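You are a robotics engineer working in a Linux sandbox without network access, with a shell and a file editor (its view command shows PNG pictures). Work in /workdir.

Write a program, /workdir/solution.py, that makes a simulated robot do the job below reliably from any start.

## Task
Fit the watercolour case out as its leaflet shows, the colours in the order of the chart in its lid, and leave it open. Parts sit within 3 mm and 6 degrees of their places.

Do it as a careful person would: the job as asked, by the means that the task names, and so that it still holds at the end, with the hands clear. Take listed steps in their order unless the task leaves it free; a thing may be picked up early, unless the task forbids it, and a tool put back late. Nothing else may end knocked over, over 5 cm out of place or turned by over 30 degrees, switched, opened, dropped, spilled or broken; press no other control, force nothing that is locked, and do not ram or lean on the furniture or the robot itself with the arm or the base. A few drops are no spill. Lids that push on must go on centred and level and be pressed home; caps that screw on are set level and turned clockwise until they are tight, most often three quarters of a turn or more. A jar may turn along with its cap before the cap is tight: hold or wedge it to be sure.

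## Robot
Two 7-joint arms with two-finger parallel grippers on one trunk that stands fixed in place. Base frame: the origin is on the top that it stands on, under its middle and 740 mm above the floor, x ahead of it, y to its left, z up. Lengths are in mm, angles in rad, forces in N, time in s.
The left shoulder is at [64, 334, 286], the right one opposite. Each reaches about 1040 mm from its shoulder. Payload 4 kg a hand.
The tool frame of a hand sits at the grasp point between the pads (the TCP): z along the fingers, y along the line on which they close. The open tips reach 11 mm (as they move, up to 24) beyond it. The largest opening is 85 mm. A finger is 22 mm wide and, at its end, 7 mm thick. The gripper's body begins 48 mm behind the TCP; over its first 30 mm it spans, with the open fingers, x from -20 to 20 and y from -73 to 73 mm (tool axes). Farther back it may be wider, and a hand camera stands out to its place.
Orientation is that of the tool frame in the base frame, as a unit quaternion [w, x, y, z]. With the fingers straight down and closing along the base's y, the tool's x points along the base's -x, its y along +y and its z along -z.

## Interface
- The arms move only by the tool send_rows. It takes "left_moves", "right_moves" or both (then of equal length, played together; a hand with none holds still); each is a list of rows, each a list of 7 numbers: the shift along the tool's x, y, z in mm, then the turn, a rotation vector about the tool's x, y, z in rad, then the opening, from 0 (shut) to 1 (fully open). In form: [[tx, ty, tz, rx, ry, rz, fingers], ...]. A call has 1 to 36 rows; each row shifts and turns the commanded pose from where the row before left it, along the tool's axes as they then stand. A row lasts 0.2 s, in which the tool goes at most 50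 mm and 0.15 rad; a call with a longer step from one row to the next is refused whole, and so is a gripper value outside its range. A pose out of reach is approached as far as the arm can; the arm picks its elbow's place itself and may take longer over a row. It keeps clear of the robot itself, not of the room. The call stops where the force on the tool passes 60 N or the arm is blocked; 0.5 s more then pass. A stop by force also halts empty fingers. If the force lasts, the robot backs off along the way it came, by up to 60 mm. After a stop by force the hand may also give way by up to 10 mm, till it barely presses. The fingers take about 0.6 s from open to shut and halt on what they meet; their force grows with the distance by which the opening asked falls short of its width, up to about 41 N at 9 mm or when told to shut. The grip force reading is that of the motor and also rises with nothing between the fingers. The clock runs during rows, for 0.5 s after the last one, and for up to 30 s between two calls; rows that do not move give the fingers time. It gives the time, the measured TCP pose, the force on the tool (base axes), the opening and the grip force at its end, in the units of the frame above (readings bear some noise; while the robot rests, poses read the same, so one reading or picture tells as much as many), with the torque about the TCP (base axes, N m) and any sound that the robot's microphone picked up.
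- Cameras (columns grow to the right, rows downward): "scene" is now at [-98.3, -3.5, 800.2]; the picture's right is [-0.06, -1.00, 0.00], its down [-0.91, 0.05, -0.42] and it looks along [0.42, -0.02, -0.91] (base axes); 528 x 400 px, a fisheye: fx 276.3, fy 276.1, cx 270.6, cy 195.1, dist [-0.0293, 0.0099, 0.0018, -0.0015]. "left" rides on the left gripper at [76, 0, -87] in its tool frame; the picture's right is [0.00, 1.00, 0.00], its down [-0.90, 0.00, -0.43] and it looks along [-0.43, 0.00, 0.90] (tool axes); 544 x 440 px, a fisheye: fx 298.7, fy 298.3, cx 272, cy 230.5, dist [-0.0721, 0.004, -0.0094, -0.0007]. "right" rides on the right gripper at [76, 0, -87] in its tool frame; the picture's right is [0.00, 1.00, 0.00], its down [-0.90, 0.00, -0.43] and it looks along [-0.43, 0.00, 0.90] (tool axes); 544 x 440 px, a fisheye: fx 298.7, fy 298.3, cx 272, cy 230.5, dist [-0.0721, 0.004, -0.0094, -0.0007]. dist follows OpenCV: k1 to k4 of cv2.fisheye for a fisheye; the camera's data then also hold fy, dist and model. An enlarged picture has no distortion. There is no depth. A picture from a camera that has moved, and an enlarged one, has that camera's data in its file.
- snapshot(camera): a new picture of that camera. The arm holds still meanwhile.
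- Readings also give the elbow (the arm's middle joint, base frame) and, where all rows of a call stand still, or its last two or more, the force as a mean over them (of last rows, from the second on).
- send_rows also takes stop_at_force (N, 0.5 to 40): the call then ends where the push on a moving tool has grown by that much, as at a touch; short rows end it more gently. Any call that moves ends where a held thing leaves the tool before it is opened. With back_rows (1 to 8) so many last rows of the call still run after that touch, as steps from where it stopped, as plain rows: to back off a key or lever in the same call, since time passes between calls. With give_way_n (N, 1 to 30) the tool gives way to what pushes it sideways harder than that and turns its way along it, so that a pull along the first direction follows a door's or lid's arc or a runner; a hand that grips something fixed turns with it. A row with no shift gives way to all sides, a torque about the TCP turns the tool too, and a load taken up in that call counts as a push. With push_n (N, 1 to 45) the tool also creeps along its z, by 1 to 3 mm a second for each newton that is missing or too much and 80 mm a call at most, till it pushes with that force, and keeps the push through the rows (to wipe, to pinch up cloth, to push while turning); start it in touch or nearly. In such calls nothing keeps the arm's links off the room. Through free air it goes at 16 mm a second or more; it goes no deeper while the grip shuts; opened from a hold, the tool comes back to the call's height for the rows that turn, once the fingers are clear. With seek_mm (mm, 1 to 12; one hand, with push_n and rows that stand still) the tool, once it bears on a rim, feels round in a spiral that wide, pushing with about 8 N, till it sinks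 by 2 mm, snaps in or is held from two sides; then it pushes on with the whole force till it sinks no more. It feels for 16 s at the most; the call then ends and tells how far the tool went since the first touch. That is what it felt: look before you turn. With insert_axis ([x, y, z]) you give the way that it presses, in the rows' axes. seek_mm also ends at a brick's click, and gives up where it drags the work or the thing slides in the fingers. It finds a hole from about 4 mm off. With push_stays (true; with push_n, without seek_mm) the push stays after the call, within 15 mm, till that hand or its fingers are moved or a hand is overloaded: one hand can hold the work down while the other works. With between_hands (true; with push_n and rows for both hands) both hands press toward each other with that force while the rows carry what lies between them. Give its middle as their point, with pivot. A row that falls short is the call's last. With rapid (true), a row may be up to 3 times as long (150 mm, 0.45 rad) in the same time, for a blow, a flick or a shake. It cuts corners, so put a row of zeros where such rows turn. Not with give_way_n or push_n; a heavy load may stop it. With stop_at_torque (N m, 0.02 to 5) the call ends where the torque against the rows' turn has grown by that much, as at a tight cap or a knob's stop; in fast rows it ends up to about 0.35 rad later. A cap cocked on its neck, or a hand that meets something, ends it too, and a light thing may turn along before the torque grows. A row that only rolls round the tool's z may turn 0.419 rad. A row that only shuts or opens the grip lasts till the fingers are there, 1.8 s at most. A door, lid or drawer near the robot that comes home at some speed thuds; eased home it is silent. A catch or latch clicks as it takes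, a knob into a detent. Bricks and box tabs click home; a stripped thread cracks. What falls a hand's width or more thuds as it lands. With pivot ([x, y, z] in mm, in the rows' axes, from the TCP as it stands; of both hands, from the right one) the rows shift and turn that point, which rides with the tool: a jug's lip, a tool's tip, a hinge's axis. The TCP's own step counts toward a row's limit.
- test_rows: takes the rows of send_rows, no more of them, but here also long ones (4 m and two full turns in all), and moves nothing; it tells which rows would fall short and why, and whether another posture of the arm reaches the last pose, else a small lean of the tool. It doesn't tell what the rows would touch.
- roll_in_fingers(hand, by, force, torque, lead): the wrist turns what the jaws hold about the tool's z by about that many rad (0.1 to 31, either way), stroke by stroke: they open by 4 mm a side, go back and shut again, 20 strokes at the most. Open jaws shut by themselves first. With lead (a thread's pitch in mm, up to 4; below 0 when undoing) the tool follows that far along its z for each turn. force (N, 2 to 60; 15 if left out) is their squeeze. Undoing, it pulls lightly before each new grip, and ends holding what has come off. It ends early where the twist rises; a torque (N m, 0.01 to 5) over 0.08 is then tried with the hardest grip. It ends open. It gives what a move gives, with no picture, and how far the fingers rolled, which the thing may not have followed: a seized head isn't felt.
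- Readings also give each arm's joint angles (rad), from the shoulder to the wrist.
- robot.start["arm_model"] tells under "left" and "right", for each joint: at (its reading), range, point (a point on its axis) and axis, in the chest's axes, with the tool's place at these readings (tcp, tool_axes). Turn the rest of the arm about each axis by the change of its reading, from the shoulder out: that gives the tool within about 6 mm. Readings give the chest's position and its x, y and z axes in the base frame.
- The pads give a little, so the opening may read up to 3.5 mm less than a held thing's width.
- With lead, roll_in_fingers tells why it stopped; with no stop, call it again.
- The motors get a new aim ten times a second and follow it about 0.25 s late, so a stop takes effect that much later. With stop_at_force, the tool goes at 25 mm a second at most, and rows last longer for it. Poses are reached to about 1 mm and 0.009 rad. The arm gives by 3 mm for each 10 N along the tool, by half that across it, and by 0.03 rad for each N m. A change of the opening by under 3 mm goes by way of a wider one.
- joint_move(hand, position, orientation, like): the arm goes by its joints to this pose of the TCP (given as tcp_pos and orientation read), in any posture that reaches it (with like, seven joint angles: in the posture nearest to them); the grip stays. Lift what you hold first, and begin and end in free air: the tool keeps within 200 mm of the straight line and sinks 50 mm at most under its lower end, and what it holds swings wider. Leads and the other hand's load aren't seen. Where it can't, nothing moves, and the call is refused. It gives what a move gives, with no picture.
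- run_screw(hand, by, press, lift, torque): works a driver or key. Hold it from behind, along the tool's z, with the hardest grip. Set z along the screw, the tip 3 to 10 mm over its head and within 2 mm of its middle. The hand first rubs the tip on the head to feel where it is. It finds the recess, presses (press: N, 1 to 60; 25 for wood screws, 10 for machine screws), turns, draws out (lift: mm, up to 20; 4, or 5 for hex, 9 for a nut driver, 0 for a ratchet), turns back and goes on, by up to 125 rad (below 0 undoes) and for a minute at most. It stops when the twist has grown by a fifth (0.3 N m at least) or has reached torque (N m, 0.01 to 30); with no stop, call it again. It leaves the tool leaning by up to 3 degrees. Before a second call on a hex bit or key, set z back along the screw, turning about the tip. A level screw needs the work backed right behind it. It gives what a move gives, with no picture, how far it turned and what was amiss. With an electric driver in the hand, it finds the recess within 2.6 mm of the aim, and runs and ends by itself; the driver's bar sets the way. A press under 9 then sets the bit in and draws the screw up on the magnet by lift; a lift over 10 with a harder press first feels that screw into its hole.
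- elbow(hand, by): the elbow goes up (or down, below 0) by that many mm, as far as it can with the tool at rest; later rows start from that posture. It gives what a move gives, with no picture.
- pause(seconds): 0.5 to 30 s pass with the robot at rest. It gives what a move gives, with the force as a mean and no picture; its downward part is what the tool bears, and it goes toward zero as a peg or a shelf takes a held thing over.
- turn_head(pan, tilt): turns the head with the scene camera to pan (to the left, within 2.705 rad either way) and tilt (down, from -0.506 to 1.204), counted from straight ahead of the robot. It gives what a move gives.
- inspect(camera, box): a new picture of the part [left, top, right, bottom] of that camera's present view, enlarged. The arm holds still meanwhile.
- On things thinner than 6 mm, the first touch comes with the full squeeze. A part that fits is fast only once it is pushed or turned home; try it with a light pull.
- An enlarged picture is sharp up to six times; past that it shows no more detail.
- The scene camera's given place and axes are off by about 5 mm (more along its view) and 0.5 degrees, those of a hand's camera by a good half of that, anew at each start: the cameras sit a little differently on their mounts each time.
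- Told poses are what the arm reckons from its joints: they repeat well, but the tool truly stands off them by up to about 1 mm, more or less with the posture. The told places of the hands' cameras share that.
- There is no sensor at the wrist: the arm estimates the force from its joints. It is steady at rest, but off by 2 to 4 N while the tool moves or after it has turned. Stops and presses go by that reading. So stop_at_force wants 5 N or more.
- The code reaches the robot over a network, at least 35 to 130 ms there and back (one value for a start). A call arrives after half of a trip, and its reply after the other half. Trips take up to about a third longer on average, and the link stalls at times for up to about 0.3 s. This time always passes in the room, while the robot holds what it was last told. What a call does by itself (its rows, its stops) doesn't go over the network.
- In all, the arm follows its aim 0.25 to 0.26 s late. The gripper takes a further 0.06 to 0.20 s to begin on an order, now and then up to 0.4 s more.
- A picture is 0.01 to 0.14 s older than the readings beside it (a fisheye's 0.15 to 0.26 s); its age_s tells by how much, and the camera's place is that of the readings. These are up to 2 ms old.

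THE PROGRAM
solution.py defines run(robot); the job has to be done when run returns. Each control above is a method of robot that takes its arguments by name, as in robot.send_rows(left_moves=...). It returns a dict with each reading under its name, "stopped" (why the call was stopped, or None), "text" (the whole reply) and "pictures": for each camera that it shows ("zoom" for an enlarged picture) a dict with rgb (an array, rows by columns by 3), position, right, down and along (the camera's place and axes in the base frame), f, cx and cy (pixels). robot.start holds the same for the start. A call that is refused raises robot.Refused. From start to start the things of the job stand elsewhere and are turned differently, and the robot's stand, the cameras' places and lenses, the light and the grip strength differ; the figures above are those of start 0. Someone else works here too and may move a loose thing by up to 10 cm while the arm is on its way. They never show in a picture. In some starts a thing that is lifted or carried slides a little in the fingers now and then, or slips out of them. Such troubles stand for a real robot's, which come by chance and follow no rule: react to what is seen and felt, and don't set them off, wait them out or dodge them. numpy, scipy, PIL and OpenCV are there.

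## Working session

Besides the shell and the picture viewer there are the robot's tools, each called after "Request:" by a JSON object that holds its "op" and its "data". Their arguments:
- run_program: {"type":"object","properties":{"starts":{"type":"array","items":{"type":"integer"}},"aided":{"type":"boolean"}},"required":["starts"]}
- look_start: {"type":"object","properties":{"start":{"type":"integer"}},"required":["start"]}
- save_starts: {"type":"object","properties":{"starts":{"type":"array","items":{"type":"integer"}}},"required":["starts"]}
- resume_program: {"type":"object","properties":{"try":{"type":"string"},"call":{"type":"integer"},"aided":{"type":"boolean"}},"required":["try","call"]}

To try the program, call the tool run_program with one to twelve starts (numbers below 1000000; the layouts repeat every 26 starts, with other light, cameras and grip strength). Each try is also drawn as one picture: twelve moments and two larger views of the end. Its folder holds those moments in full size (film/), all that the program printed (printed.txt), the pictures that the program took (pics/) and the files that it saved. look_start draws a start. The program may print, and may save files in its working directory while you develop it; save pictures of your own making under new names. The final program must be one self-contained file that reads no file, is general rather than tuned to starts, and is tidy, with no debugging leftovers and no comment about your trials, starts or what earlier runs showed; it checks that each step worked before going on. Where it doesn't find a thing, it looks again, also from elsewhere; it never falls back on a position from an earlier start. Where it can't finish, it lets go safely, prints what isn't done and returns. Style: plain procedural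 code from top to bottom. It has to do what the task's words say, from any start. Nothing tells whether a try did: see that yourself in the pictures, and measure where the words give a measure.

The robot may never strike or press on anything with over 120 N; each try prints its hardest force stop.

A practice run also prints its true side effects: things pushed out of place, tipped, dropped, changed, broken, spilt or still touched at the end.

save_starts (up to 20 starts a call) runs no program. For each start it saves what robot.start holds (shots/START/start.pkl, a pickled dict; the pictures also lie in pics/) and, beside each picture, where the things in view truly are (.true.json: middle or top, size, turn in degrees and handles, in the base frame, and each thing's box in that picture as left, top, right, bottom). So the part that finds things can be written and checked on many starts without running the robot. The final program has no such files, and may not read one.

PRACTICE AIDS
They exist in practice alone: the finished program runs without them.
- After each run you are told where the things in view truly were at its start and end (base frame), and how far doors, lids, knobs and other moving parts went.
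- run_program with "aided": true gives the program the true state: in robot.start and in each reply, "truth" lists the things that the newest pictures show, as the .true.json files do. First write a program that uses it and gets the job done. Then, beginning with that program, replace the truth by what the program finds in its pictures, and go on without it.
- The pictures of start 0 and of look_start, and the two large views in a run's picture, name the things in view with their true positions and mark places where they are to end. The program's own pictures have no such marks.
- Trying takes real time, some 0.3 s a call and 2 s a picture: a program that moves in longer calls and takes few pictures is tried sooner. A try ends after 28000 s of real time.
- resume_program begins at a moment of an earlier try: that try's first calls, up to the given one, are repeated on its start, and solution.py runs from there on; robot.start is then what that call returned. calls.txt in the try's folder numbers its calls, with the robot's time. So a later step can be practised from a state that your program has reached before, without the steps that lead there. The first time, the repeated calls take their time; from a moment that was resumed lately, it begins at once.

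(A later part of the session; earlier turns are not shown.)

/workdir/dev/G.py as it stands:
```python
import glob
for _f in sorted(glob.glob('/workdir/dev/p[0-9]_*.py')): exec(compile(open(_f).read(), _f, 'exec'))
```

```bash
cd /workdir/dev; cat t_neg.py; echo -----; cat tail_neg.py; echo -----; cat tail_nudge.py; echo -----; cat tail_drop.py; cat sub.py; grep -c "left the tool" ../runs/0{28,30,32}_*/trace.txt | grep -v ":0"
```

```text
from tools import *
import G,glob,warnings; warnings.simplefilter('ignore')
from multiprocessing import Pool
np.set_printoptions(suppress=True,precision=2,linewidth=200)
def one(run):
    rng=np.random.default_rng(int(run[-2:])); L=pickle.load(open(run+'/log.pkl','rb')); out=[]
    for k,e in enumerate(L):
        if e['who']=='sight_place' and e['span'][0]==5:
            a=rng.choice([0,np.pi/2,np.pi,-np.pi/2,rng.uniform(0,6.3)]); d=rng.uniform(10,50)*np.array([np.cos(a),np.sin(a),0])
            _,s=G.fit(e['views'],e['models'],G.shifted(e['expected'],d),e['span'],e['sigma'])
            out.append((e['share'],s,len(e['views']),d[0],d[1],k,int(run[-2:])))
    return out
with Pool(2) as P: R=np.array(sum(P.map(one,sorted(glob.glob('/workdir/runs/030_*'))),[]))
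print('true',np.percentile(R[:,0],[0,1,5,25,50])); print('false',np.percentile(R[:,1],[50,75,90,95,99,100]))
print(R[np.argsort(-R[:,1])[:8]]); print(R[np.argsort(R[:,0])[:8]])
-----


_take = take_step
def take_step(arm, job, step):
    if job.case is not None:
        width, depth, _, opening = GRIPS[step.kind]
        travel(arm, job.case, job.case @ step.place @ hand_pose((0, 0, 36 - step.place[2, 3] + tip_reach(opening))), opening)
        r = sits_in_place(arm, job, step)
        e = _LOG[-1]
        print('EMPTY', step.name, r, round(e['share'], 2), six(between(e['expected'], e['T'])))
    _take(arm, job, step)
-----

import pickle
def run(robot):
    arm = SimpleNamespace(robot=robot, reading=robot.start, aim=read_pose(robot.start), opening=1.0, mount=NOMINAL_MOUNT)
    clear_left_hand(robot)
    face_the_robot(arm, hand_pose((354, -359, 120), 0, 0.07))
    rng = np.random.default_rng(1)
    log = []
    def err(goal):
        t = tool_pose(arm)
        return np.r_[apply(goal, 25 * Z) - apply(t, 25 * Z), six(between(t, goal))[5]]
    for rep in range(5):
      for x in (280, 356):
        base = np.array([x, -359 + rng.uniform(-55, 55), 85.0])
        for mode in 'ABD':
            goal = hand_pose(base + [*rng.uniform(-1, 1, 2), 0], rng.uniform(-.01, .01), 0.1)
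            move(arm, [shifted(goal, [20, rng.choice([-40, 40]), 25]), shifted(goal, [*rng.uniform(-1, 1, 2), 25])])
            move(arm, [shifted(goal, 25 * Z)], pace=15)
            lower(arm, goal[2, 3], 5.0)
            E = [err(goal)]; A = [arm.aim]; J = [arm.reading['right_joint angles']]
            for k in range(6):
                e = E[-1] * [1, 1, 0, 1]
                g = {'A': 0.7, 'B': 0.4, 'D': 0.9}[mode]
                aim = shifted(arm.aim, g * e[:3]) @ pose(turn=g * e[3] * Z)
                if mode == 'D':
                    move(arm, [shifted(aim, 4 * Z), aim], pace=4, rest=0)
                else:
                    move(arm, [aim], rest=0)
                E.append(err(goal)); A.append(arm.aim); J.append(arm.reading['right_joint angles'])
            lower(arm, tool_pose(arm)[2, 3] - 2.5, 1.5)
            E.append(err(goal))
            log.append((mode, x, np.array(E), np.array(A), np.array(J)))
    pickle.dump(log, open('log.pkl', 'wb'))
-----


# ---- drop experiment: the fingers open at a random moment of some carries
import random
_S = SimpleNamespace(armed=False, truth={}, count={}, rng=None)
_CHANCE = {"rail": 0.7, "block": 0.45, "dipper": 0.9, "well": 0.9, "brush": 0.9}
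_NAMES = {"rail": "pan rail", "block": "watercolour block", "dipper": "brass dipper", "well": "mixing well", "brush": "travel brush"}
class _Robot:
    def __init__(self, robot): self._r = robot
    def __getattr__(self, name): return getattr(self._r, name)
    def inspect(self, **k):
        r = self._r.inspect(**k)
        t = r.get("truth") or []
        t = t.get("things", t) if isinstance(t, dict) else t
        _S.truth = t
        _S.seen.extend(x for x in t if isinstance(x, dict))
        return r
    def send_rows(self, **k):
        if _S.armed and "right_moves" in k:
            rows = [list(r) for r in k["right_moves"]]; n = len(rows); _S.armed = False
            at = _S.rng.randrange(max(0, n - 5), n) if _S.rng.random() < 0.7 else _S.rng.randrange(n)
            rows += [[0] * 6 + [rows[0][6]]] * 2
            for i in range(max(0, at - 1), len(rows)): rows[i] = rows[i][:6] + [1.0]
            _say('DROP at row', at, 'of', n)
            return self._r.send_rows(right_moves=rows[:36])
        return self._r.send_rows(**k)
_set_in = set_in
def set_in(arm, job, step):
    n = _S.count[step.name] = _S.count.get(step.name, 0) + 1
    _S.armed = n == 1 and _S.rng.random() < _CHANCE[step.kind]
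    _S.dropped = _S.armed
    _S.seen = []
    return _set_in(arm, job, step)
def _truths(step, job):
    out = {}
    for x in _S.seen:
        if x.get("name") == _NAMES[step.kind]: out[tuple(x["centre"])] = x
    placed = [(job.case @ s.place)[:2, 3] for s in job.steps if s.done and s.kind == step.kind]
    others = [s.seen[:2, 3] for s in job.steps if not s.done and s is not step and s.seen is not None and s.kind == step.kind]
    return [x for x in out.values() if all(np.linalg.norm(p - x["centre"][:2]) > 6 or x["centre"][2] > 30 for p in placed + others)]
def _surveyed(r, arm, job, n):
    _S.truth_now = list(_S.seen); _S.seen = []
    _LOG.append(dict(who='state', job=pickle.loads(pickle.dumps(job)), truth=_S.truth_now, things=r))
    _S.state = len(_LOG) - 1
_wrap('survey', _surveyed)
_survey = survey
def survey(*a):
    _S.seen = []
    return _survey(*a)
def _found(r, arm, job, step, n):
    if step.name not in _S.count: return
    _S.seen = _S.truth_now; T = step.seen
    print(' ', step.name[:9], f'#{_S.state}', *[(np.round(x["centre"]).astype(int).tolist(), x["tilt"]) for x in _truths(step, job)], '->',
          None if T is None else (apply(T, -Z * HEIGHT[step.kind] / 2 * (step.kind != "brush")).round().astype(int).tolist(), round(tilt_of(T) * 57.3)))
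_wrap('find_parts', _found)
_wrap('examine', lambda r, *a: _say('  examined', _s6(r)))
_run2 = run
def run(robot):
    _S.rng = random.Random(int(abs(robot.start["right_tcp_pos"][0] * 1000 + robot.start["pictures"]["right"]["f"] * 1e4)))
    _S.seen = []
    _run2(_Robot(robot))
def sub(path, pairs):
    s=open(path).read()
    for a,b in pairs:
        assert s.count(a)==1,(path,a,s.count(a))
        s=s.replace(a,b)
    open(path,'w').write(s)
../runs/032_start2047/trace.txt:2
../runs/032_start6051/trace.txt:1
```

```bash
cd /workdir/dev; cat G.py; sed -i 's#runs/030_\*#runs/032_*#' t_neg.py; time python3 t_neg.py
```

```text
import glob
for _f in sorted(glob.glob('/workdir/dev/p[0-9]_*.py')): exec(compile(open(_f).read(), _f, 'exec'))
true [0.58 0.61 0.64 0.71 0.75]
false [0.38 0.54 0.68 0.75 0.89 0.96]
[[  0.67   0.96   3.   -30.91   0.   118.    46.  ]
 [  0.63   0.95   3.    25.14   0.   103.    46.  ]
 [  0.66   0.93   3.    22.07   0.   112.    53.  ]
 [  0.79   0.91   3.     1.07  15.1  103.    49.  ]
 [  0.67   0.9    3.    29.54   0.   104.    56.  ]
 [  0.85   0.89   3.     0.    31.17 103.    54.  ]
 [  0.75   0.89   3.    26.81   0.   112.    51.  ]
 [  0.94   0.88   3.     0.   -38.86  94.    56.  ]]
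[[  0.58   0.47   3.   -29.27  -1.02 107.    50.  ]
 [  0.59   0.52   3.   -17.34   0.   115.    52.  ]
 [  0.61   0.25   3.    -6.19 -44.9  148.    48.  ]
 [  0.61   0.48   3.     0.    33.42 110.    50.  ]
 [  0.61   0.5    3.     0.    46.26 130.    53.  ]
 [  0.61   0.27   3.   -46.96  -4.56  75.    50.  ]
 [  0.62   0.46   3.     0.    18.17  75.    49.  ]
 [  0.62   0.09   3.    37.37   0.   119.    50.  ]]
real	0m17.304s
user	0m32.919s
sys	0m0.889s
```

```bash
cd /workdir; sed -n 132,204p runs/032_start3048/trace.txt | cut -c1-200
```

```text
colour 4 of the chart grip yaw 85 lean -0.0 off 0.0
   fit#46 sight_part share 0.94 d [-0.06  0.36  0.21  0.   -0.07  3.61]
  part [ 391.37 -579.52   24.21   88.25    0.07]
   settle [ 0.2  -0.01 -0.13] 0.0051 F [2.4 2.  0.7]
   move lower t 154.8 stopped None guard tcp [ 391.  -579.5   39.4] F [0.  0.3 0.5] w 50.2 []
   lowered to 39.8 short by -0.4
   move pick t 156.0 stopped None  tcp [ 391.  -579.5   39.6] F [ 0.4 -0.1  0.9] w 39.9 []
   fit#47 sight_held share 0.89 d [-0.2   0.28  3.1  -0.01 -0.23  0.19]
   fit#48 sight_place share 0.82 d [-0.1   0.01 -0.    0.06 -0.16 -0.01]
   fit#49 sight_place share 0.93 d [ 0.16  0.48 -0.02  0.01 -0.   -0.05]
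  place [ 279.64 -303.16   33.53   89.64    0.  ]
   move lower t 163.6 stopped None guard tcp [ 281.2 -303.    55.2] F [-0.1  0.9  0.3] w 39.5 []
   lowered to 55.3 short by -0.1
   settle [-0.17  0.12  0.08] -0.0013 F [-0.1  0.9  0.3]
   move lower t 165.6 stopped stopped in row 7 (right hand): the force on the tool changed by as muc guard tcp [ 281.6 -302.7   49.5] F [-0.9 -1.   0.7] w 39.5 []
   lowered to 44.3 short by 5.2
   fit#50 sight_held share 0.87 d [-0.42  0.03  1.9  -0.03  0.38  0.09]
   FEEL not down [5.5 5.7 6.7 4.6]
   move lower_in t 182.7 stopped None guard tcp [ 282.7 -302.6   49.8] F [-4.7  2.5  5.5] w 39.5 []
   fit#51 sight_held share 0.88 d [ 0.05 -0.    0.06 -0.05 -0.06 -0.03]
   FEEL not down [5.9 6.1 6.9 5. ]
   fit#52 sight_held share 0.85 d [ 0.45 -0.01  0.49 -0.06 -0.2   0.12]
   fit#53 sight_place share 0.83 d [ 1.03  0.64  0.01  0.13 -0.19 -0.08]
   fit#54 sight_place share 0.88 d [ 0.19  0.5  -0.02  0.   -0.01 -0.04]
  place [ 280.69 -302.49   33.52   89.57    0.  ]
   move lower t 187.0 stopped None guard tcp [ 281.8 -302.1   52.6] F [-0.4  0.7 -0.1] w 39.5 []
   lowered to 52.8 short by -0.2
   settle [-0.05 -0.17  0.23] 0.0033 F [-1.7  1.   0. ]
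   move lower t 190.3 stopped stopped in row 6 (right hand): the force on the tool changed by as muc guard tcp [ 282.2 -302.2   49.7] F [-0.4  0.5  1.3] w 39.5 []
   lowered to 41.8 short by 7.9
   fit#55 sight_held share 0.87 d [-0.43  0.02 -0.47 -0.02  0.07 -0.05]
   FEEL not down [5.9 5.9 6.9 4.9]
   move lower_in t 207.6 stopped None guard tcp [ 282.6 -300.7   49.7] F [-3.3 -0.1  7.9] w 39.5 []
   fit#56 sight_held share 0.78 d [ 0.05  0.02 -0.04  0.03  0.29  0.05]
   FEEL not down [5.7 6.  6.8 4.9]
   move lower t 216.5 stopped None guard tcp [ 390.5 -579.    33.9] F [ 0.  -0.8  2.5] w 39.5 []
   lowered to 33.8 short by 0.1
   move let_go t 217.7 stopped None  tcp [ 390.5 -579.    33.8] F [ 0.3 -1.2  0.7] w 45.6 []
  set_in False
   fit#58 case_in share 0.81 d [ 0.28 -0.94 -0.65 -0.01 -0.02 -0.43]
   fit#59 examine share 0.95 d [ 0.59 -1.23  5.08  0.15  0.18  3.68]
   fit#60 examine share 0.95 d [-0.64 -0.91 -0.92  0.14  0.17  3.68]
   fit#61 examine share 0.95 d [-1.86 -0.59 -6.91  0.14  0.17  3.68]
   fit#62 examine share 0.58 d [-5.78 -4.33 -2.97 -6.36 -2.77  2.47]
   fit#63 examine share 0.50 d [-6.   -3.72 -9.33 -4.81  8.9   2.64]
   fit#64 examine share 0.59 d [ -3.03  -2.1  -18.13  -4.49   1.12   4.8 ]
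SURVEY 0 [ 320.86 -327.74   21.55   -0.43    0.  ] [[391, -580, 23], [312, -579, 24], [392, -160, 24], [391, -498, 24], [312, -80, 24], [233, -80, 35], [232, -161, 27], [236, -545, 23]]
colour 4 of the chart grip yaw 88 lean -0.0 off 0.0
   fit#65 sight_part share 0.92 d [ 0.4  -0.23  0.51  0.01 -0.09  0.23]
  part [ 391.03 -579.43   23.6    88.56    0.09]
   settle [-0.07  0.22 -0.15] -0.0001 F [ 0.9 -1.9  0.9]
   move lower t 249.2 stopped None guard tcp [ 390.6 -579.4   38.8] F [ 0.8 -0.6  1. ] w 50.5 []
   lowered to 39.2 short by -0.4
   move pick t 250.4 stopped None  tcp [ 390.6 -579.5   38.9] F [ 0.7 -0.7  1. ] w 39.9 []
   fit#66 sight_held share 0.83 d [-0.17  0.38  0.36  0.01  0.31  0.22]
   fit#67 sight_place share 0.83 d [-1.34  0.31 -0.    0.18 -0.2  -0.09]
   fit#68 sight_place share 0.93 d [ 0.13  0.48 -0.02  0.01 -0.   -0.02]
  place [ 281.36 -301.62   33.54   89.46    0.  ]
   move lower t 258.0 stopped None guard tcp [ 283.1 -301.3   58.2] F [-0.9  0.5 -0.2] w 39.9 []
   lowered to 58.0 short by 0.2
   settle [-0.04 -0.02 -0.04] 0.0024 F [-0.5  0.6 -1.5]
   move lower t 262.3 stopped stopped in row 9 (right hand): the force on the tool changed by as muc guard tcp [ 282.7 -301.4   49.6] F [0.2 1.  1.1] w 39.9 []
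   lowered to 47.0 short by 2.6
   fit#69 sight_held share 0.92 d [-0.26  0.   -0.28 -0.07  0.18 -0.06]
   down [0.7 1.  1.5 0.2]
   move let_go t 263.6 stopped None  tcp [ 282.8 -301.4   49.6] F [0.6 1.3 0.4] w 46.0 []
  set_in True
   fit#70 sight_place share 0.86 d [ 0.37 -0.28  0.    0.08 -0.12  0.16]
   fit#71 sight_place share 0.96 d [ 0.1   0.53 -0.01  0.01 -0.   -0.05]
  place [ 281.63 -301.98   33.55   89.59    0.  ]
   fit#72 sits_in_place share 0.99 d [ 0.75 -0.8   0.75  0.06 -0.36  0.02]
  sits colour 4 of the chart True
colour 5 of the chart grip yaw 98 lean -0.0 off 0.0
```

Request:
{"op": "run_program", "data": {"starts": [20101,20202,20303,20404,20505,20606,20707,20808,20909,21010,21111,21212]}}

```text
start 20101: the program ran to its end; ended at 367 s after 293 calls; force stops 0; side effects: none; picture: runs/033_start20101/film.png
truly, at the start (base frame, mm): pan rail middle [466.0, -425.0, 15.0], turned 90.0 degrees; pan rail middle [466.0, -235.0, 15.0], turned 90.0 degrees; watercolour block middle [391.0, -80.0, 17.0], turned 90.0 degrees; watercolour block middle [311.0, -500.0, 17.0], turned 96.0 degrees; watercolour block middle [311.0, -160.0, 17.0], turned 85.0 degrees; watercolour block middle [391.0, -580.0, 17.0], turned 88.0 degrees; watercolour block middle [311.0, -580.0, 17.0], turned 97.0 degrees; watercolour block middle [391.0, -160.0, 17.0], turned 86.0 degrees; watercolour block middle [391.0, -500.0, 17.0], turned 86.0 degrees; watercolour block middle [311.0, -80.0, 17.0], turned 97.0 degrees; mixing well middle [231.0, -160.0, 18.0], turned 90.0 degrees; brass dipper middle [231.0, -80.0, 22.0], turned 90.0 degrees; travel brush middle [235.0, -545.0, 23.0], turned 90.0 degrees; painting t-shirt middle [362.0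, -774.0, 38.0], its own corners (two of the hem, then the upper outer ends) [[370.0, -854.0, 6.0], [358.0, -782.0, 5.0], [460.0, -725.0, 5.0], [286.0, -829.0, 5.0]], the middle of its top edge [386.0, -687.0, 12.0], 20% lying open; leaflet middle [32.0, -645.0, 133.0], turned 83.0 degrees; basket middle [371.0, -778.0, 35.0], turned 0.0 degrees
truly, at the end (base frame, mm): pan rail middle [278.0, -358.0, 21.0], turned 90.0 degrees; pan rail middle [356.0, -359.0, 21.0], turned 90.0 degrees; watercolour block middle [277.0, -412.0, 27.0], turned 89.0 degrees; watercolour block middle [278.0, -376.0, 27.0], turned 90.0 degrees; watercolour block middle [277.0, -340.0, 27.0], turned 90.0 degrees; watercolour block middle [278.0, -304.0, 27.0], turned 90.0 degrees; watercolour block middle [356.0, -414.0, 27.0], turned 90.0 degrees; watercolour block middle [356.0, -377.0, 27.0], turned 90.0 degrees; watercolour block middle [356.0, -341.0, 27.0], turned 90.0 degrees; watercolour block middle [356.0, -305.0, 27.0], turned 89.0 degrees; mixing well middle [353.0, -249.0, 24.0], turned 90.0 degrees; brass dipper middle [281.0, -249.0, 28.0], turned 90.0 degrees; travel brush middle [316.0, -358.0, 32.0], turned 90.0 degrees; watercolour case lid middle [205.0, -329.0, 88.0], turned to 105.0 degrees (shut 0.0, open 105.0); watercolour case middle [317.0, -330.0, 22.0], turned 90.0 degrees; paint box board middle [351.0, -330.0, 13.0], turned 90.0 degrees
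truly, parts that move: watercolour case lid turns from 0 (shut) to 105 (open) degrees: 105 at the start, 105 to 105 on the way, 105 at the end
The case is fitted out and stands open.

start 20202: the program ran to its end; ended at 372 s after 325 calls; force stops 0; side effects: none; picture: runs/033_start20202/film.png
truly, at the start (base frame, mm): pan rail middle [466.0, -425.0, 15.0], turned 90.0 degrees; pan rail middle [466.0, -235.0, 15.0], turned 90.0 degrees; watercolour block middle [391.0, -80.0, 17.0], turned 90.0 degrees; watercolour block middle [311.0, -500.0, 17.0], turned 96.0 degrees; watercolour block middle [311.0, -160.0, 17.0], turned 85.0 degrees; watercolour block middle [391.0, -580.0, 17.0], turned 88.0 degrees; watercolour block middle [311.0, -580.0, 17.0], turned 97.0 degrees; watercolour block middle [391.0, -160.0, 17.0], turned 86.0 degrees; watercolour block middle [391.0, -500.0, 17.0], turned 86.0 degrees; watercolour block middle [311.0, -80.0, 17.0], turned 97.0 degrees; mixing well middle [231.0, -160.0, 18.0], turned 90.0 degrees; brass dipper middle [231.0, -80.0, 22.0], turned 90.0 degrees; travel brush middle [235.0, -545.0, 23.0], turned 90.0 degrees; painting t-shirt middle [362.0, -774.0, 38.0], its own corners (two of the hem, then the upper outer ends) [[370.0, -854.0, 6.0], [358.0, -782.0, 5.0], [460.0, -725.0, 5.0], [286.0, -829.0, 5.0]], the middle of its top edge [386.0, -687.0, 12.0], 20% lying open; basket middle [371.0, -778.0, 35.0], turned 0.0 degrees; empty paint tube middle [261.0, 98.0, 45.0], turned 90.0 degrees
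truly, at the end (base frame, mm): pan rail middle [277.0, -358.0, 21.0], turned 89.0 degrees; pan rail middle [355.0, -359.0, 21.0], turned 89.0 degrees; watercolour block middle [276.0, -412.0, 27.0], turned 89.0 degrees; watercolour block middle [276.0, -376.0, 27.0], turned 89.0 degrees; watercolour block middle [277.0, -340.0, 27.0], turned 89.0 degrees; watercolour block middle [277.0, -304.0, 27.0], turned 90.0 degrees; watercolour block middle [354.0, -413.0, 27.0], turned 89.0 degrees; watercolour block middle [355.0, -378.0, 27.0], turned 89.0 degrees; watercolour block middle [356.0, -341.0, 27.0], turned 89.0 degrees; watercolour block middle [356.0, -305.0, 27.0], turned 89.0 degrees; mixing well middle [352.0, -250.0, 24.0], turned 89.0 degrees; brass dipper middle [281.0, -249.0, 28.0], turned 89.0 degrees; travel brush middle [315.0, -359.0, 32.0], turned 89.0 degrees; watercolour case lid middle [205.0, -328.0, 88.0], turned to 105.0 degrees (shut 0.0, open 105.0); watercolour case middle [316.0, -330.0, 22.0], turned 89.0 degrees; paint box board middle [351.0, -330.0, 13.0], turned 90.0 degrees
truly, parts that move: watercolour case lid turns from 0 (shut) to 105 (open) degrees: 105 at the start, 105 to 105 on the way, 105 at the end
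The case is fitted out and stands open.

start 20303: the program ran to its end; ended at 364 s after 313 calls; force stops 0; side effects: none; picture: runs/033_start20303/film.png
truly, at the start (base frame, mm): pan rail middle [466.0, -425.0, 15.0], turned 90.0 degrees; pan rail middle [466.0, -235.0, 15.0], turned 90.0 degrees; watercolour block middle [391.0, -80.0, 17.0], turned 90.0 degrees; watercolour block middle [311.0, -500.0, 17.0], turned 96.0 degrees; watercolour block middle [311.0, -160.0, 17.0], turned 85.0 degrees; watercolour block middle [391.0, -580.0, 17.0], turned 88.0 degrees; watercolour block middle [311.0, -580.0, 17.0], turned 97.0 degrees; watercolour block middle [391.0, -160.0, 17.0], turned 86.0 degrees; watercolour block middle [391.0, -500.0, 17.0], turned 86.0 degrees; watercolour block middle [311.0, -80.0, 17.0], turned 97.0 degrees; mixing well middle [231.0, -160.0, 18.0], turned 90.0 degrees; brass dipper middle [231.0, -80.0, 22.0], turned 90.0 degrees; travel brush middle [236.0, -545.0, 23.0], turned 90.0 degrees; painting t-shirt middle [362.0, -774.0, 38.0], its own corners (two of the hem, then the upper outer ends) [[370.0, -854.0, 6.0], [359.0, -782.0, 5.0], [460.0, -725.0, 5.0], [286.0, -829.0, 5.0]], the middle of its top edge [386.0, -686.0, 12.0], 20% lying open; basket middle [371.0, -778.0, 35.0], turned 0.0 degrees; empty paint tube middle [261.0, 98.0, 45.0], turned 90.0 degrees
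truly, at the end (base frame, mm): pan rail middle [278.0, -358.0, 21.0], turned 90.0 degrees; pan rail middle [356.0, -359.0, 21.0], turned 90.0 degrees; watercolour block middle [277.0, -412.0, 27.0], turned 90.0 degrees; watercolour block middle [278.0, -376.0, 27.0], turned 90.0 degrees; watercolour block middle [278.0, -339.0, 27.0], turned 90.0 degrees; watercolour block middle [278.0, -304.0, 27.0], turned 90.0 degrees; watercolour block middle [356.0, -412.0, 27.0], turned 90.0 degrees; watercolour block middle [356.0, -377.0, 27.0], turned 90.0 degrees; watercolour block middle [357.0, -340.0, 27.0], turned 90.0 degrees; watercolour block middle [357.0, -305.0, 27.0], turned 90.0 degrees; mixing well middle [353.0, -249.0, 24.0], turned 90.0 degrees; brass dipper middle [281.0, -250.0, 28.0], turned 90.0 degrees; travel brush middle [317.0, -359.0, 32.0], turned 90.0 degrees; watercolour case lid middle [205.0, -329.0, 88.0], turned to 105.0 degrees (shut 0.0, open 105.0); watercolour case middle [317.0, -330.0, 22.0], turned 90.0 degrees; paint box board middle [351.0, -330.0, 13.0], turned 90.0 degrees
truly, parts that move: watercolour case lid turns from 0 (shut) to 105 (open) degrees: 105 at the start, 105 to 105 on the way, 105 at the end
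The case is fitted out and stands open.

start 20404: the program ran to its end; ended at 362 s after 297 calls; force stops 0; side effects: none; picture: runs/033_start20404/film.png
truly, at the start (base frame, mm): pan rail middle [466.0, -425.0, 15.0], turned 90.0 degrees; pan rail middle [466.0, -235.0, 15.0], turned 90.0 degrees; watercolour block middle [391.0, -80.0, 17.0], turned 90.0 degrees; watercolour block middle [311.0, -500.0, 17.0], turned 96.0 degrees; watercolour block middle [311.0, -160.0, 17.0], turned 85.0 degrees; watercolour block middle [391.0, -580.0, 17.0], turned 88.0 degrees; watercolour block middle [311.0, -580.0, 17.0], turned 97.0 degrees; watercolour block middle [391.0, -160.0, 17.0], turned 86.0 degrees; watercolour block middle [391.0, -500.0, 17.0], turned 86.0 degrees; watercolour block middle [311.0, -80.0, 17.0], turned 97.0 degrees; mixing well middle [231.0, -160.0, 18.0], turned 90.0 degrees; brass dipper middle [231.0, -80.0, 22.0], turned 90.0 degrees; travel brush middle [235.0, -545.0, 23.0], turned 90.0 degrees; painting t-shirt middle [362.0, -774.0, 38.0], its own corners (two of the hem, then the upper outer ends) [[370.0, -854.0, 6.0], [358.0, -782.0, 5.0], [460.0, -725.0, 5.0], [286.0, -829.0, 5.0]], the middle of its top edge [386.0, -687.0, 12.0], 20% lying open; basket middle [371.0, -778.0, 35.0], turned 0.0 degrees; empty paint tube middle [261.0, 98.0, 45.0], turned 90.0 degrees
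truly, at the end (base frame, mm): pan rail middle [276.0, -358.0, 21.0], turned 90.0 degrees; pan rail middle [354.0, -359.0, 21.0], turned 90.0 degrees; watercolour block middle [276.0, -412.0, 27.0], turned 90.0 degrees; watercolour block middle [276.0, -377.0, 27.0], turned 90.0 degrees; watercolour block middle [276.0, -340.0, 27.0], turned 90.0 degrees; watercolour block middle [276.0, -304.0, 27.0], turned 90.0 degrees; watercolour block middle [354.0, -413.0, 27.0], turned 90.0 degrees; watercolour block middle [355.0, -377.0, 27.0], turned 90.0 degrees; watercolour block middle [354.0, -340.0, 27.0], turned 90.0 degrees; watercolour block middle [354.0, -305.0, 27.0], turned 90.0 degrees; mixing well middle [351.0, -249.0, 24.0], turned 90.0 degrees; brass dipper middle [279.0, -249.0, 28.0], turned 90.0 degrees; travel brush middle [315.0, -358.0, 32.0], turned 90.0 degrees; watercolour case lid middle [204.0, -329.0, 88.0], turned to 105.0 degrees (shut 0.0, open 105.0); watercolour case middle [316.0, -330.0, 22.0], turned 90.0 degrees; paint box board middle [351.0, -330.0, 13.0], turned 90.0 degrees
truly, parts that move: watercolour case lid turns from 0 (shut) to 105 (open) degrees: 105 at the start, 105 to 105 on the way, 105 at the end
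The case is fitted out and stands open.

start 20505: the program ran to its end; ended at 397 s after 329 calls; force stops 0; side effects: none; picture: runs/033_start20505/film.png
truly, at the start (base frame, mm): pan rail middle [466.0, -425.0, 15.0], turned 90.0 degrees; pan rail middle [466.0, -235.0, 15.0], turned 90.0 degrees; watercolour block middle [391.0, -80.0, 17.0], turned 90.0 degrees; watercolour block middle [311.0, -500.0, 17.0], turned 96.0 degrees; watercolour block middle [311.0, -160.0, 17.0], turned 85.0 degrees; watercolour block middle [391.0, -580.0, 17.0], turned 88.0 degrees; watercolour block middle [311.0, -580.0, 17.0], turned 97.0 degrees; watercolour block middle [391.0, -160.0, 17.0], turned 86.0 degrees; watercolour block middle [391.0, -500.0, 17.0], turned 86.0 degrees; watercolour block middle [311.0, -80.0, 17.0], turned 97.0 degrees; mixing well middle [231.0, -160.0, 18.0], turned 90.0 degrees; brass dipper middle [231.0, -80.0, 22.0], turned 90.0 degrees; travel brush middle [235.0, -545.0, 23.0], turned 90.0 degrees; empty paint tube middle [261.0, 98.0, 45.0], turned 90.0 degrees; watercolour case lid middle [204.0, -330.0, 89.0], turned to 105.0 degrees (shut 0.0, open 105.0); watercolour case middle [316.0, -330.0, 22.0], turned 90.0 degrees
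truly, at the end (base frame, mm): pan rail middle [279.0, -357.0, 21.0], turned 90.0 degrees; pan rail middle [355.0, -358.0, 21.0], turned 89.0 degrees; watercolour block middle [278.0, -410.0, 27.0], turned 89.0 degrees; watercolour block middle [279.0, -375.0, 27.0], turned 89.0 degrees; watercolour block middle [279.0, -339.0, 27.0], turned 89.0 degrees; watercolour block middle [280.0, -303.0, 27.0], turned 90.0 degrees; watercolour block middle [355.0, -412.0, 27.0], turned 89.0 degrees; watercolour block middle [356.0, -376.0, 27.0], turned 89.0 degrees; watercolour block middle [356.0, -340.0, 27.0], turned 89.0 degrees; watercolour block middle [356.0, -304.0, 27.0], turned 90.0 degrees; mixing well middle [353.0, -248.0, 24.0], turned 87.0 degrees; brass dipper middle [281.0, -248.0, 28.0], turned 89.0 degrees; travel brush middle [316.0, -357.0, 32.0], turned 89.0 degrees; watercolour case lid middle [205.0, -328.0, 88.0], turned to 105.0 degrees (shut 0.0, open 105.0); watercolour case middle [317.0, -329.0, 22.0], turned 90.0 degrees; paint box board middle [351.0, -330.0, 13.0], turned 90.0 degrees
truly, parts that move: watercolour case lid turns from 0 (shut) to 105 (open) degrees: 105 at the start, 105 to 105 on the way, 105 at the end
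set_in failed well 305.1
The case is fitted out and stands open.

start 20606: the program ran to its end; ended at 385 s after 311 calls; force stops 0; side effects: none; picture: runs/033_start20606/film.png
truly, at the start (base frame, mm): pan rail middle [466.0, -375.0, 15.0], turned 90.0 degrees; pan rail middle [466.0, -185.0, 15.0], turned 90.0 degrees; watercolour block middle [391.0, -30.0, 17.0], turned 90.0 degrees; watercolour block middle [311.0, -450.0, 17.0], turned 96.0 degrees; watercolour block middle [311.0, -110.0, 17.0], turned 85.0 degrees; watercolour block middle [391.0, -530.0, 17.0], turned 88.0 degrees; watercolour block middle [311.0, -530.0, 17.0], turned 97.0 degrees; watercolour block middle [391.0, -110.0, 17.0], turned 86.0 degrees; watercolour block middle [391.0, -450.0, 17.0], turned 86.0 degrees; watercolour block middle [311.0, -30.0, 17.0], turned 97.0 degrees; mixing well middle [231.0, -110.0, 18.0], turned 90.0 degrees; brass dipper middle [231.0, -30.0, 22.0], turned 90.0 degrees; travel brush middle [236.0, -495.0, 23.0], turned 90.0 degrees; painting t-shirt middle [362.0, -724.0, 38.0], its own corners (two of the hem, then the upper outer ends) [[370.0, -804.0, 6.0], [359.0, -732.0, 5.0], [460.0, -675.0, 5.0], [286.0, -779.0, 5.0]], the middle of its top edge [386.0, -636.0, 12.0], 20% lying open; basket middle [371.0, -728.0, 35.0], turned 0.0 degrees; empty paint tube middle [261.0, 148.0, 45.0], turned 90.0 degrees
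truly, at the end (base frame, mm): pan rail middle [278.0, -308.0, 21.0], turned 89.0 degrees; pan rail middle [356.0, -309.0, 21.0], turned 89.0 degrees; watercolour block middle [277.0, -361.0, 27.0], turned 89.0 degrees; watercolour block middle [278.0, -326.0, 27.0], turned 90.0 degrees; watercolour block middle [279.0, -289.0, 27.0], turned 90.0 degrees; watercolour block middle [279.0, -253.0, 27.0], turned 89.0 degrees; watercolour block middle [356.0, -362.0, 27.0], turned 90.0 degrees; watercolour block middle [357.0, -326.0, 27.0], turned 89.0 degrees; watercolour block middle [356.0, -290.0, 27.0], turned 90.0 degrees; watercolour block middle [357.0, -254.0, 27.0], turned 90.0 degrees; mixing well middle [354.0, -199.0, 24.0], turned 90.0 degrees; brass dipper middle [282.0, -199.0, 28.0], turned 90.0 degrees; travel brush middle [317.0, -309.0, 32.0], turned 90.0 degrees; watercolour case lid middle [206.0, -279.0, 88.0], turned to 105.0 degrees (shut 0.0, open 105.0); watercolour case middle [318.0, -280.0, 22.0], turned 89.0 degrees; paint box board middle [351.0, -280.0, 13.0], turned 90.0 degrees
truly, parts that move: watercolour case lid turns from 0 (shut) to 105 (open) degrees: 105 at the start, 105 to 105 on the way, 105 at the end
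The case is fitted out and stands open.

start 20707: the program ran to its end; ended at 370 s after 321 calls; force stops 0; side effects: none; picture: runs/033_start20707/film.png
truly, at the start (base frame, mm): pan rail middle [466.0, -375.0, 15.0], turned 90.0 degrees; pan rail middle [466.0, -185.0, 15.0], turned 90.0 degrees; watercolour block middle [391.0, -30.0, 17.0], turned 90.0 degrees; watercolour block middle [311.0, -450.0, 17.0], turned 96.0 degrees; watercolour block middle [311.0, -110.0, 17.0], turned 85.0 degrees; watercolour block middle [391.0, -530.0, 17.0], turned 88.0 degrees; watercolour block middle [311.0, -530.0, 17.0], turned 97.0 degrees; watercolour block middle [391.0, -110.0, 17.0], turned 86.0 degrees; watercolour block middle [391.0, -450.0, 17.0], turned 86.0 degrees; watercolour block middle [311.0, -30.0, 17.0], turned 97.0 degrees; mixing well middle [231.0, -110.0, 18.0], turned 90.0 degrees; brass dipper middle [231.0, -30.0, 22.0], turned 90.0 degrees; travel brush middle [235.0, -495.0, 23.0], turned 90.0 degrees; empty paint tube middle [261.0, 148.0, 45.0], turned 90.0 degrees; watercolour case lid middle [204.0, -280.0, 89.0], turned to 105.0 degrees (shut 0.0, open 105.0); watercolour case middle [316.0, -280.0, 22.0], turned 90.0 degrees
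truly, at the end (base frame, mm): pan rail middle [278.0, -308.0, 21.0], turned 90.0 degrees; pan rail middle [355.0, -308.0, 21.0], turned 90.0 degrees; watercolour block middle [278.0, -362.0, 27.0], turned 89.0 degrees; watercolour block middle [278.0, -326.0, 27.0], turned 90.0 degrees; watercolour block middle [278.0, -290.0, 27.0], turned 90.0 degrees; watercolour block middle [278.0, -254.0, 27.0], turned 90.0 degrees; watercolour block middle [355.0, -362.0, 27.0], turned 90.0 degrees; watercolour block middle [355.0, -326.0, 27.0], turned 90.0 degrees; watercolour block middle [355.0, -290.0, 27.0], turned 90.0 degrees; watercolour block middle [355.0, -254.0, 27.0], turned 90.0 degrees; mixing well middle [351.0, -198.0, 24.0], turned 84.0 degrees; brass dipper middle [280.0, -199.0, 28.0], turned 89.0 degrees; travel brush middle [316.0, -308.0, 32.0], turned 90.0 degrees; watercolour case lid middle [204.0, -279.0, 88.0], turned to 105.0 degrees (shut 0.0, open 105.0); watercolour case middle [316.0, -279.0, 22.0], turned 90.0 degrees; paint box board middle [351.0, -280.0, 13.0], turned 90.0 degrees
truly, parts that move: watercolour case lid turns from 0 (shut) to 105 (open) degrees: 105 at the start, 105 to 105 on the way, 105 at the end
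The case is fitted out and stands open.

start 20808: the program ran to its end; ended at 376 s after 308 calls; force stops 0; side effects: none; picture: runs/033_start20808/film.png
truly, at the start (base frame, mm): pan rail middle [466.0, -425.0, 15.0], turned 90.0 degrees; pan rail middle [466.0, -235.0, 15.0], turned 90.0 degrees; watercolour block middle [391.0, -80.0, 17.0], turned 90.0 degrees; watercolour block middle [311.0, -500.0, 17.0], turned 96.0 degrees; watercolour block middle [311.0, -160.0, 17.0], turned 85.0 degrees; watercolour block middle [391.0, -580.0, 17.0], turned 88.0 degrees; watercolour block middle [311.0, -580.0, 17.0], turned 97.0 degrees; watercolour block middle [391.0, -160.0, 17.0], turned 86.0 degrees; watercolour block middle [391.0, -500.0, 17.0], turned 86.0 degrees; watercolour block middle [311.0, -80.0, 17.0], turned 97.0 degrees; mixing well middle [231.0, -160.0, 18.0], turned 90.0 degrees; brass dipper middle [231.0, -80.0, 22.0], turned 90.0 degrees; travel brush middle [235.0, -545.0, 23.0], turned 90.0 degrees; empty paint tube middle [261.0, 98.0, 45.0], turned 90.0 degrees; painting t-shirt middle [362.0, -774.0, 38.0], its own corners (two of the hem, then the upper outer ends) [[370.0, -854.0, 6.0], [358.0, -782.0, 5.0], [460.0, -725.0, 5.0], [286.0, -829.0, 5.0]], the middle of its top edge [386.0, -687.0, 12.0], 20% lying open; basket middle [371.0, -778.0, 35.0], turned 0.0 degrees
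truly, at the end (base frame, mm): pan rail middle [278.0, -357.0, 21.0], turned 90.0 degrees; pan rail middle [356.0, -358.0, 21.0], turned 90.0 degrees; watercolour block middle [277.0, -411.0, 27.0], turned 89.0 degrees; watercolour block middle [278.0, -375.0, 27.0], turned 90.0 degrees; watercolour block middle [278.0, -339.0, 27.0], turned 89.0 degrees; watercolour block middle [278.0, -303.0, 27.0], turned 90.0 degrees; watercolour block middle [356.0, -412.0, 27.0], turned 89.0 degrees; watercolour block middle [356.0, -375.0, 27.0], turned 89.0 degrees; watercolour block middle [357.0, -340.0, 27.0], turned 90.0 degrees; watercolour block middle [357.0, -303.0, 27.0], turned 90.0 degrees; mixing well middle [353.0, -248.0, 24.0], turned 90.0 degrees; brass dipper middle [281.0, -248.0, 28.0], turned 90.0 degrees; travel brush middle [317.0, -357.0, 32.0], turned 89.0 degrees; watercolour case lid middle [205.0, -328.0, 88.0], turned to 105.0 degrees (shut 0.0, open 105.0); watercolour case middle [317.0, -329.0, 22.0], turned 90.0 degrees; paint box board middle [351.0, -330.0, 13.0], turned 90.0 degrees
truly, parts that move: watercolour case lid turns from 0 (shut) to 105 (open) degrees: 105 at the start, 105 to 105 on the way, 105 at the end
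The case is fitted out and stands open.

start 20909: the program ran to its end; ended at 361 s after 306 calls; force stops 0; side effects: none; picture: runs/033_start20909/film.png
truly, at the start (base frame, mm): pan rail middle [466.0, -425.0, 15.0], turned 90.0 degrees; pan rail middle [466.0, -235.0, 15.0], turned 90.0 degrees; watercolour block middle [391.0, -80.0, 17.0], turned 90.0 degrees; watercolour block middle [311.0, -500.0, 17.0], turned 96.0 degrees; watercolour block middle [311.0, -160.0, 17.0], turned 85.0 degrees; watercolour block middle [391.0, -580.0, 17.0], turned 88.0 degrees; watercolour block middle [311.0, -580.0, 17.0], turned 97.0 degrees; watercolour block middle [391.0, -160.0, 17.0], turned 86.0 degrees; watercolour block middle [391.0, -500.0, 17.0], turned 86.0 degrees; watercolour block middle [311.0, -80.0, 17.0], turned 97.0 degrees; mixing well middle [231.0, -160.0, 18.0], turned 90.0 degrees; brass dipper middle [231.0, -80.0, 22.0], turned 90.0 degrees; travel brush middle [236.0, -545.0, 23.0], turned 90.0 degrees; empty paint tube middle [261.0, 98.0, 45.0], turned 90.0 degrees; brass nozzle middle [261.0, 158.0, 29.0], turned 90.0 degrees; yoke middle [166.0, 122.0, 16.0], turned 90.0 degrees
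truly, at the end (base frame, mm): pan rail middle [279.0, -359.0, 21.0], turned 90.0 degrees; pan rail middle [356.0, -360.0, 21.0], turned 90.0 degrees; watercolour block middle [278.0, -412.0, 27.0], turned 90.0 degrees; watercolour block middle [279.0, -376.0, 27.0], turned 90.0 degrees; watercolour block middle [279.0, -341.0, 27.0], turned 90.0 degrees; watercolour block middle [280.0, -305.0, 27.0], turned 90.0 degrees; watercolour block middle [356.0, -414.0, 27.0], turned 90.0 degrees; watercolour block middle [357.0, -378.0, 27.0], turned 90.0 degrees; watercolour block middle [356.0, -342.0, 27.0], turned 90.0 degrees; watercolour block middle [356.0, -306.0, 27.0], turned 90.0 degrees; mixing well middle [352.0, -250.0, 24.0], turned 90.0 degrees; brass dipper middle [281.0, -250.0, 28.0], turned 90.0 degrees; travel brush middle [317.0, -360.0, 32.0], turned 90.0 degrees; watercolour case lid middle [205.0, -330.0, 88.0], turned to 105.0 degrees (shut 0.0, open 105.0); watercolour case middle [317.0, -330.0, 22.0], turned 90.0 degrees; paint box board middle [351.0, -330.0, 13.0], turned 90.0 degrees
truly, parts that move: watercolour case lid turns from 0 (shut) to 105 (open) degrees: 105 at the start, 105 to 105 on the way, 105 at the end
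The case is fitted out and stands open.

start 21010: the program ran to its end; ended at 387 s after 314 calls; force stops 0; side effects: none; picture: runs/033_start21010/film.png
truly, at the start (base frame, mm): pan rail middle [466.0, -425.0, 15.0], turned 90.0 degrees; pan rail middle [466.0, -235.0, 15.0], turned 90.0 degrees; watercolour block middle [391.0, -80.0, 17.0], turned 90.0 degrees; watercolour block middle [311.0, -500.0, 17.0], turned 96.0 degrees; watercolour block middle [311.0, -160.0, 17.0], turned 85.0 degrees; watercolour block middle [391.0, -580.0, 17.0], turned 88.0 degrees; watercolour block middle [311.0, -580.0, 17.0], turned 97.0 degrees; watercolour block middle [391.0, -160.0, 17.0], turned 86.0 degrees; watercolour block middle [391.0, -500.0, 17.0], turned 86.0 degrees; watercolour block middle [311.0, -80.0, 17.0], turned 97.0 degrees; mixing well middle [231.0, -160.0, 18.0], turned 90.0 degrees; brass dipper middle [231.0, -80.0, 22.0], turned 90.0 degrees; travel brush middle [236.0, -545.0, 23.0], turned 90.0 degrees; painting t-shirt middle [362.0, -774.0, 38.0], its own corners (two of the hem, then the upper outer ends) [[370.0, -854.0, 6.0], [359.0, -782.0, 5.0], [460.0, -725.0, 5.0], [286.0, -829.0, 5.0]], the middle of its top edge [386.0, -686.0, 12.0], 20% lying open; watercolour case lid middle [204.0, -330.0, 89.0], turned to 105.0 degrees (shut 0.0, open 105.0); basket middle [371.0, -778.0, 35.0], turned 0.0 degrees
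truly, at the end (base frame, mm): pan rail middle [276.0, -358.0, 21.0], turned 90.0 degrees; pan rail middle [354.0, -358.0, 21.0], turned 90.0 degrees; watercolour block middle [275.0, -412.0, 27.0], turned 90.0 degrees; watercolour block middle [275.0, -375.0, 27.0], turned 90.0 degrees; watercolour block middle [276.0, -339.0, 27.0], turned 89.0 degrees; watercolour block middle [276.0, -304.0, 27.0], turned 90.0 degrees; watercolour block middle [354.0, -412.0, 27.0], turned 89.0 degrees; watercolour block middle [355.0, -376.0, 27.0], turned 89.0 degrees; watercolour block middle [355.0, -340.0, 27.0], turned 90.0 degrees; watercolour block middle [355.0, -304.0, 27.0], turned 90.0 degrees; mixing well middle [351.0, -249.0, 24.0], turned 90.0 degrees; brass dipper middle [280.0, -249.0, 28.0], turned 90.0 degrees; travel brush middle [315.0, -358.0, 32.0], turned 90.0 degrees; watercolour case lid middle [204.0, -328.0, 88.0], turned to 105.0 degrees (shut 0.0, open 105.0); watercolour case middle [315.0, -329.0, 22.0], turned 90.0 degrees; paint box board middle [351.0, -330.0, 13.0], turned 90.0 degrees
truly, parts that move: watercolour case lid turns from 0 (shut) to 105 (open) degrees: 105 at the start, 105 to 105 on the way, 105 at the end
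The case is fitted out and stands open.

start 21111: the program ran to its end; ended at 373 s after 299 calls; force stops 0; side effects: none; picture: runs/033_start21111/film.png
truly, at the start (base frame, mm): pan rail middle [466.0, -375.0, 15.0], turned 90.0 degrees; pan rail middle [466.0, -185.0, 15.0], turned 90.0 degrees; watercolour block middle [391.0, -30.0, 17.0], turned 90.0 degrees; watercolour block middle [311.0, -450.0, 17.0], turned 96.0 degrees; watercolour block middle [311.0, -110.0, 17.0], turned 85.0 degrees; watercolour block middle [391.0, -530.0, 17.0], turned 88.0 degrees; watercolour block middle [311.0, -530.0, 17.0], turned 97.0 degrees; watercolour block middle [391.0, -110.0, 17.0], turned 86.0 degrees; watercolour block middle [391.0, -450.0, 17.0], turned 86.0 degrees; watercolour block middle [311.0, -30.0, 17.0], turned 97.0 degrees; mixing well middle [231.0, -110.0, 18.0], turned 90.0 degrees; brass dipper middle [231.0, -30.0, 22.0], turned 90.0 degrees; travel brush middle [236.0, -495.0, 23.0], turned 90.0 degrees; painting t-shirt middle [362.0, -724.0, 38.0], its own corners (two of the hem, then the upper outer ends) [[370.0, -804.0, 6.0], [359.0, -732.0, 5.0], [460.0, -675.0, 5.0], [286.0, -779.0, 5.0]], the middle of its top edge [386.0, -636.0, 12.0], 20% lying open; basket middle [371.0, -728.0, 35.0], turned 0.0 degrees; paint box board middle [351.0, -280.0, 13.0], turned 90.0 degrees
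truly, at the end (base frame, mm): pan rail middle [278.0, -309.0, 21.0], turned 90.0 degrees; pan rail middle [355.0, -309.0, 21.0], turned 90.0 degrees; watercolour block middle [277.0, -362.0, 27.0], turned 90.0 degrees; watercolour block middle [278.0, -326.0, 27.0], turned 90.0 degrees; watercolour block middle [277.0, -290.0, 27.0], turned 90.0 degrees; watercolour block middle [277.0, -255.0, 27.0], turned 90.0 degrees; watercolour block middle [355.0, -362.0, 27.0], turned 90.0 degrees; watercolour block middle [355.0, -326.0, 27.0], turned 90.0 degrees; watercolour block middle [355.0, -291.0, 27.0], turned 90.0 degrees; watercolour block middle [355.0, -255.0, 27.0], turned 90.0 degrees; mixing well middle [351.0, -199.0, 24.0], turned 90.0 degrees; brass dipper middle [279.0, -200.0, 28.0], turned 90.0 degrees; travel brush middle [315.0, -310.0, 32.0], turned 90.0 degrees; watercolour case lid middle [204.0, -280.0, 88.0], turned to 105.0 degrees (shut 0.0, open 105.0); watercolour case middle [316.0, -280.0, 22.0], turned 90.0 degrees; paint box board middle [351.0, -280.0, 13.0], turned 90.0 degrees
truly, parts that move: watercolour case lid turns from 0 (shut) to 105 (open) degrees: 105 at the start, 105 to 105 on the way, 105 at the end
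The case is fitted out and stands open.

start 21212: the program ran to its end; ended at 374 s after 306 calls; force stops 0; side effects: none; picture: runs/033_start21212/film.png
truly, at the start (base frame, mm): pan rail middle [466.0, -425.0, 15.0], turned 90.0 degrees; pan rail middle [466.0, -235.0, 15.0], turned 90.0 degrees; watercolour block middle [391.0, -80.0, 17.0], turned 90.0 degrees; watercolour block middle [311.0, -500.0, 17.0], turned 96.0 degrees; watercolour block middle [311.0, -160.0, 17.0], turned 85.0 degrees; watercolour block middle [391.0, -580.0, 17.0], turned 88.0 degrees; watercolour block middle [311.0, -580.0, 17.0], turned 97.0 degrees; watercolour block middle [391.0, -160.0, 17.0], turned 86.0 degrees; watercolour block middle [391.0, -500.0, 17.0], turned 86.0 degrees; watercolour block middle [311.0, -80.0, 17.0], turned 97.0 degrees; mixing well middle [231.0, -160.0, 18.0], turned 90.0 degrees; brass dipper middle [231.0, -80.0, 22.0], turned 90.0 degrees; travel brush middle [236.0, -545.0, 23.0], turned 90.0 degrees; empty paint tube middle [261.0, 98.0, 45.0], turned 90.0 degrees; watercolour case lid middle [204.0, -330.0, 89.0], turned to 105.0 degrees (shut 0.0, open 105.0); watercolour case middle [316.0, -330.0, 22.0], turned 90.0 degrees
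truly, at the end (base frame, mm): pan rail middle [279.0, -359.0, 21.0], turned 90.0 degrees; pan rail middle [357.0, -360.0, 21.0], turned 90.0 degrees; watercolour block middle [279.0, -413.0, 27.0], turned 90.0 degrees; watercolour block middle [278.0, -377.0, 27.0], turned 90.0 degrees; watercolour block middle [278.0, -340.0, 27.0], turned 90.0 degrees; watercolour block middle [278.0, -305.0, 27.0], turned 90.0 degrees; watercolour block middle [356.0, -414.0, 27.0], turned 90.0 degrees; watercolour block middle [357.0, -378.0, 27.0], turned 90.0 degrees; watercolour block middle [357.0, -341.0, 27.0], turned 90.0 degrees; watercolour block middle [356.0, -306.0, 27.0], turned 89.0 degrees; mixing well middle [353.0, -250.0, 24.0], turned 90.0 degrees; brass dipper middle [282.0, -250.0, 28.0], turned 90.0 degrees; travel brush middle [317.0, -359.0, 32.0], turned 90.0 degrees; watercolour case lid middle [206.0, -329.0, 88.0], turned to 105.0 degrees (shut 0.0, open 105.0); watercolour case middle [318.0, -330.0, 22.0], turned 90.0 degrees; paint box board middle [351.0, -330.0, 13.0], turned 90.0 degrees
truly, parts that move: watercolour case lid turns from 0 (shut) to 105 (open) degrees: 105 at the start, 105 to 105 on the way, 105 at the end
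The case is fitted out and stands open.
```

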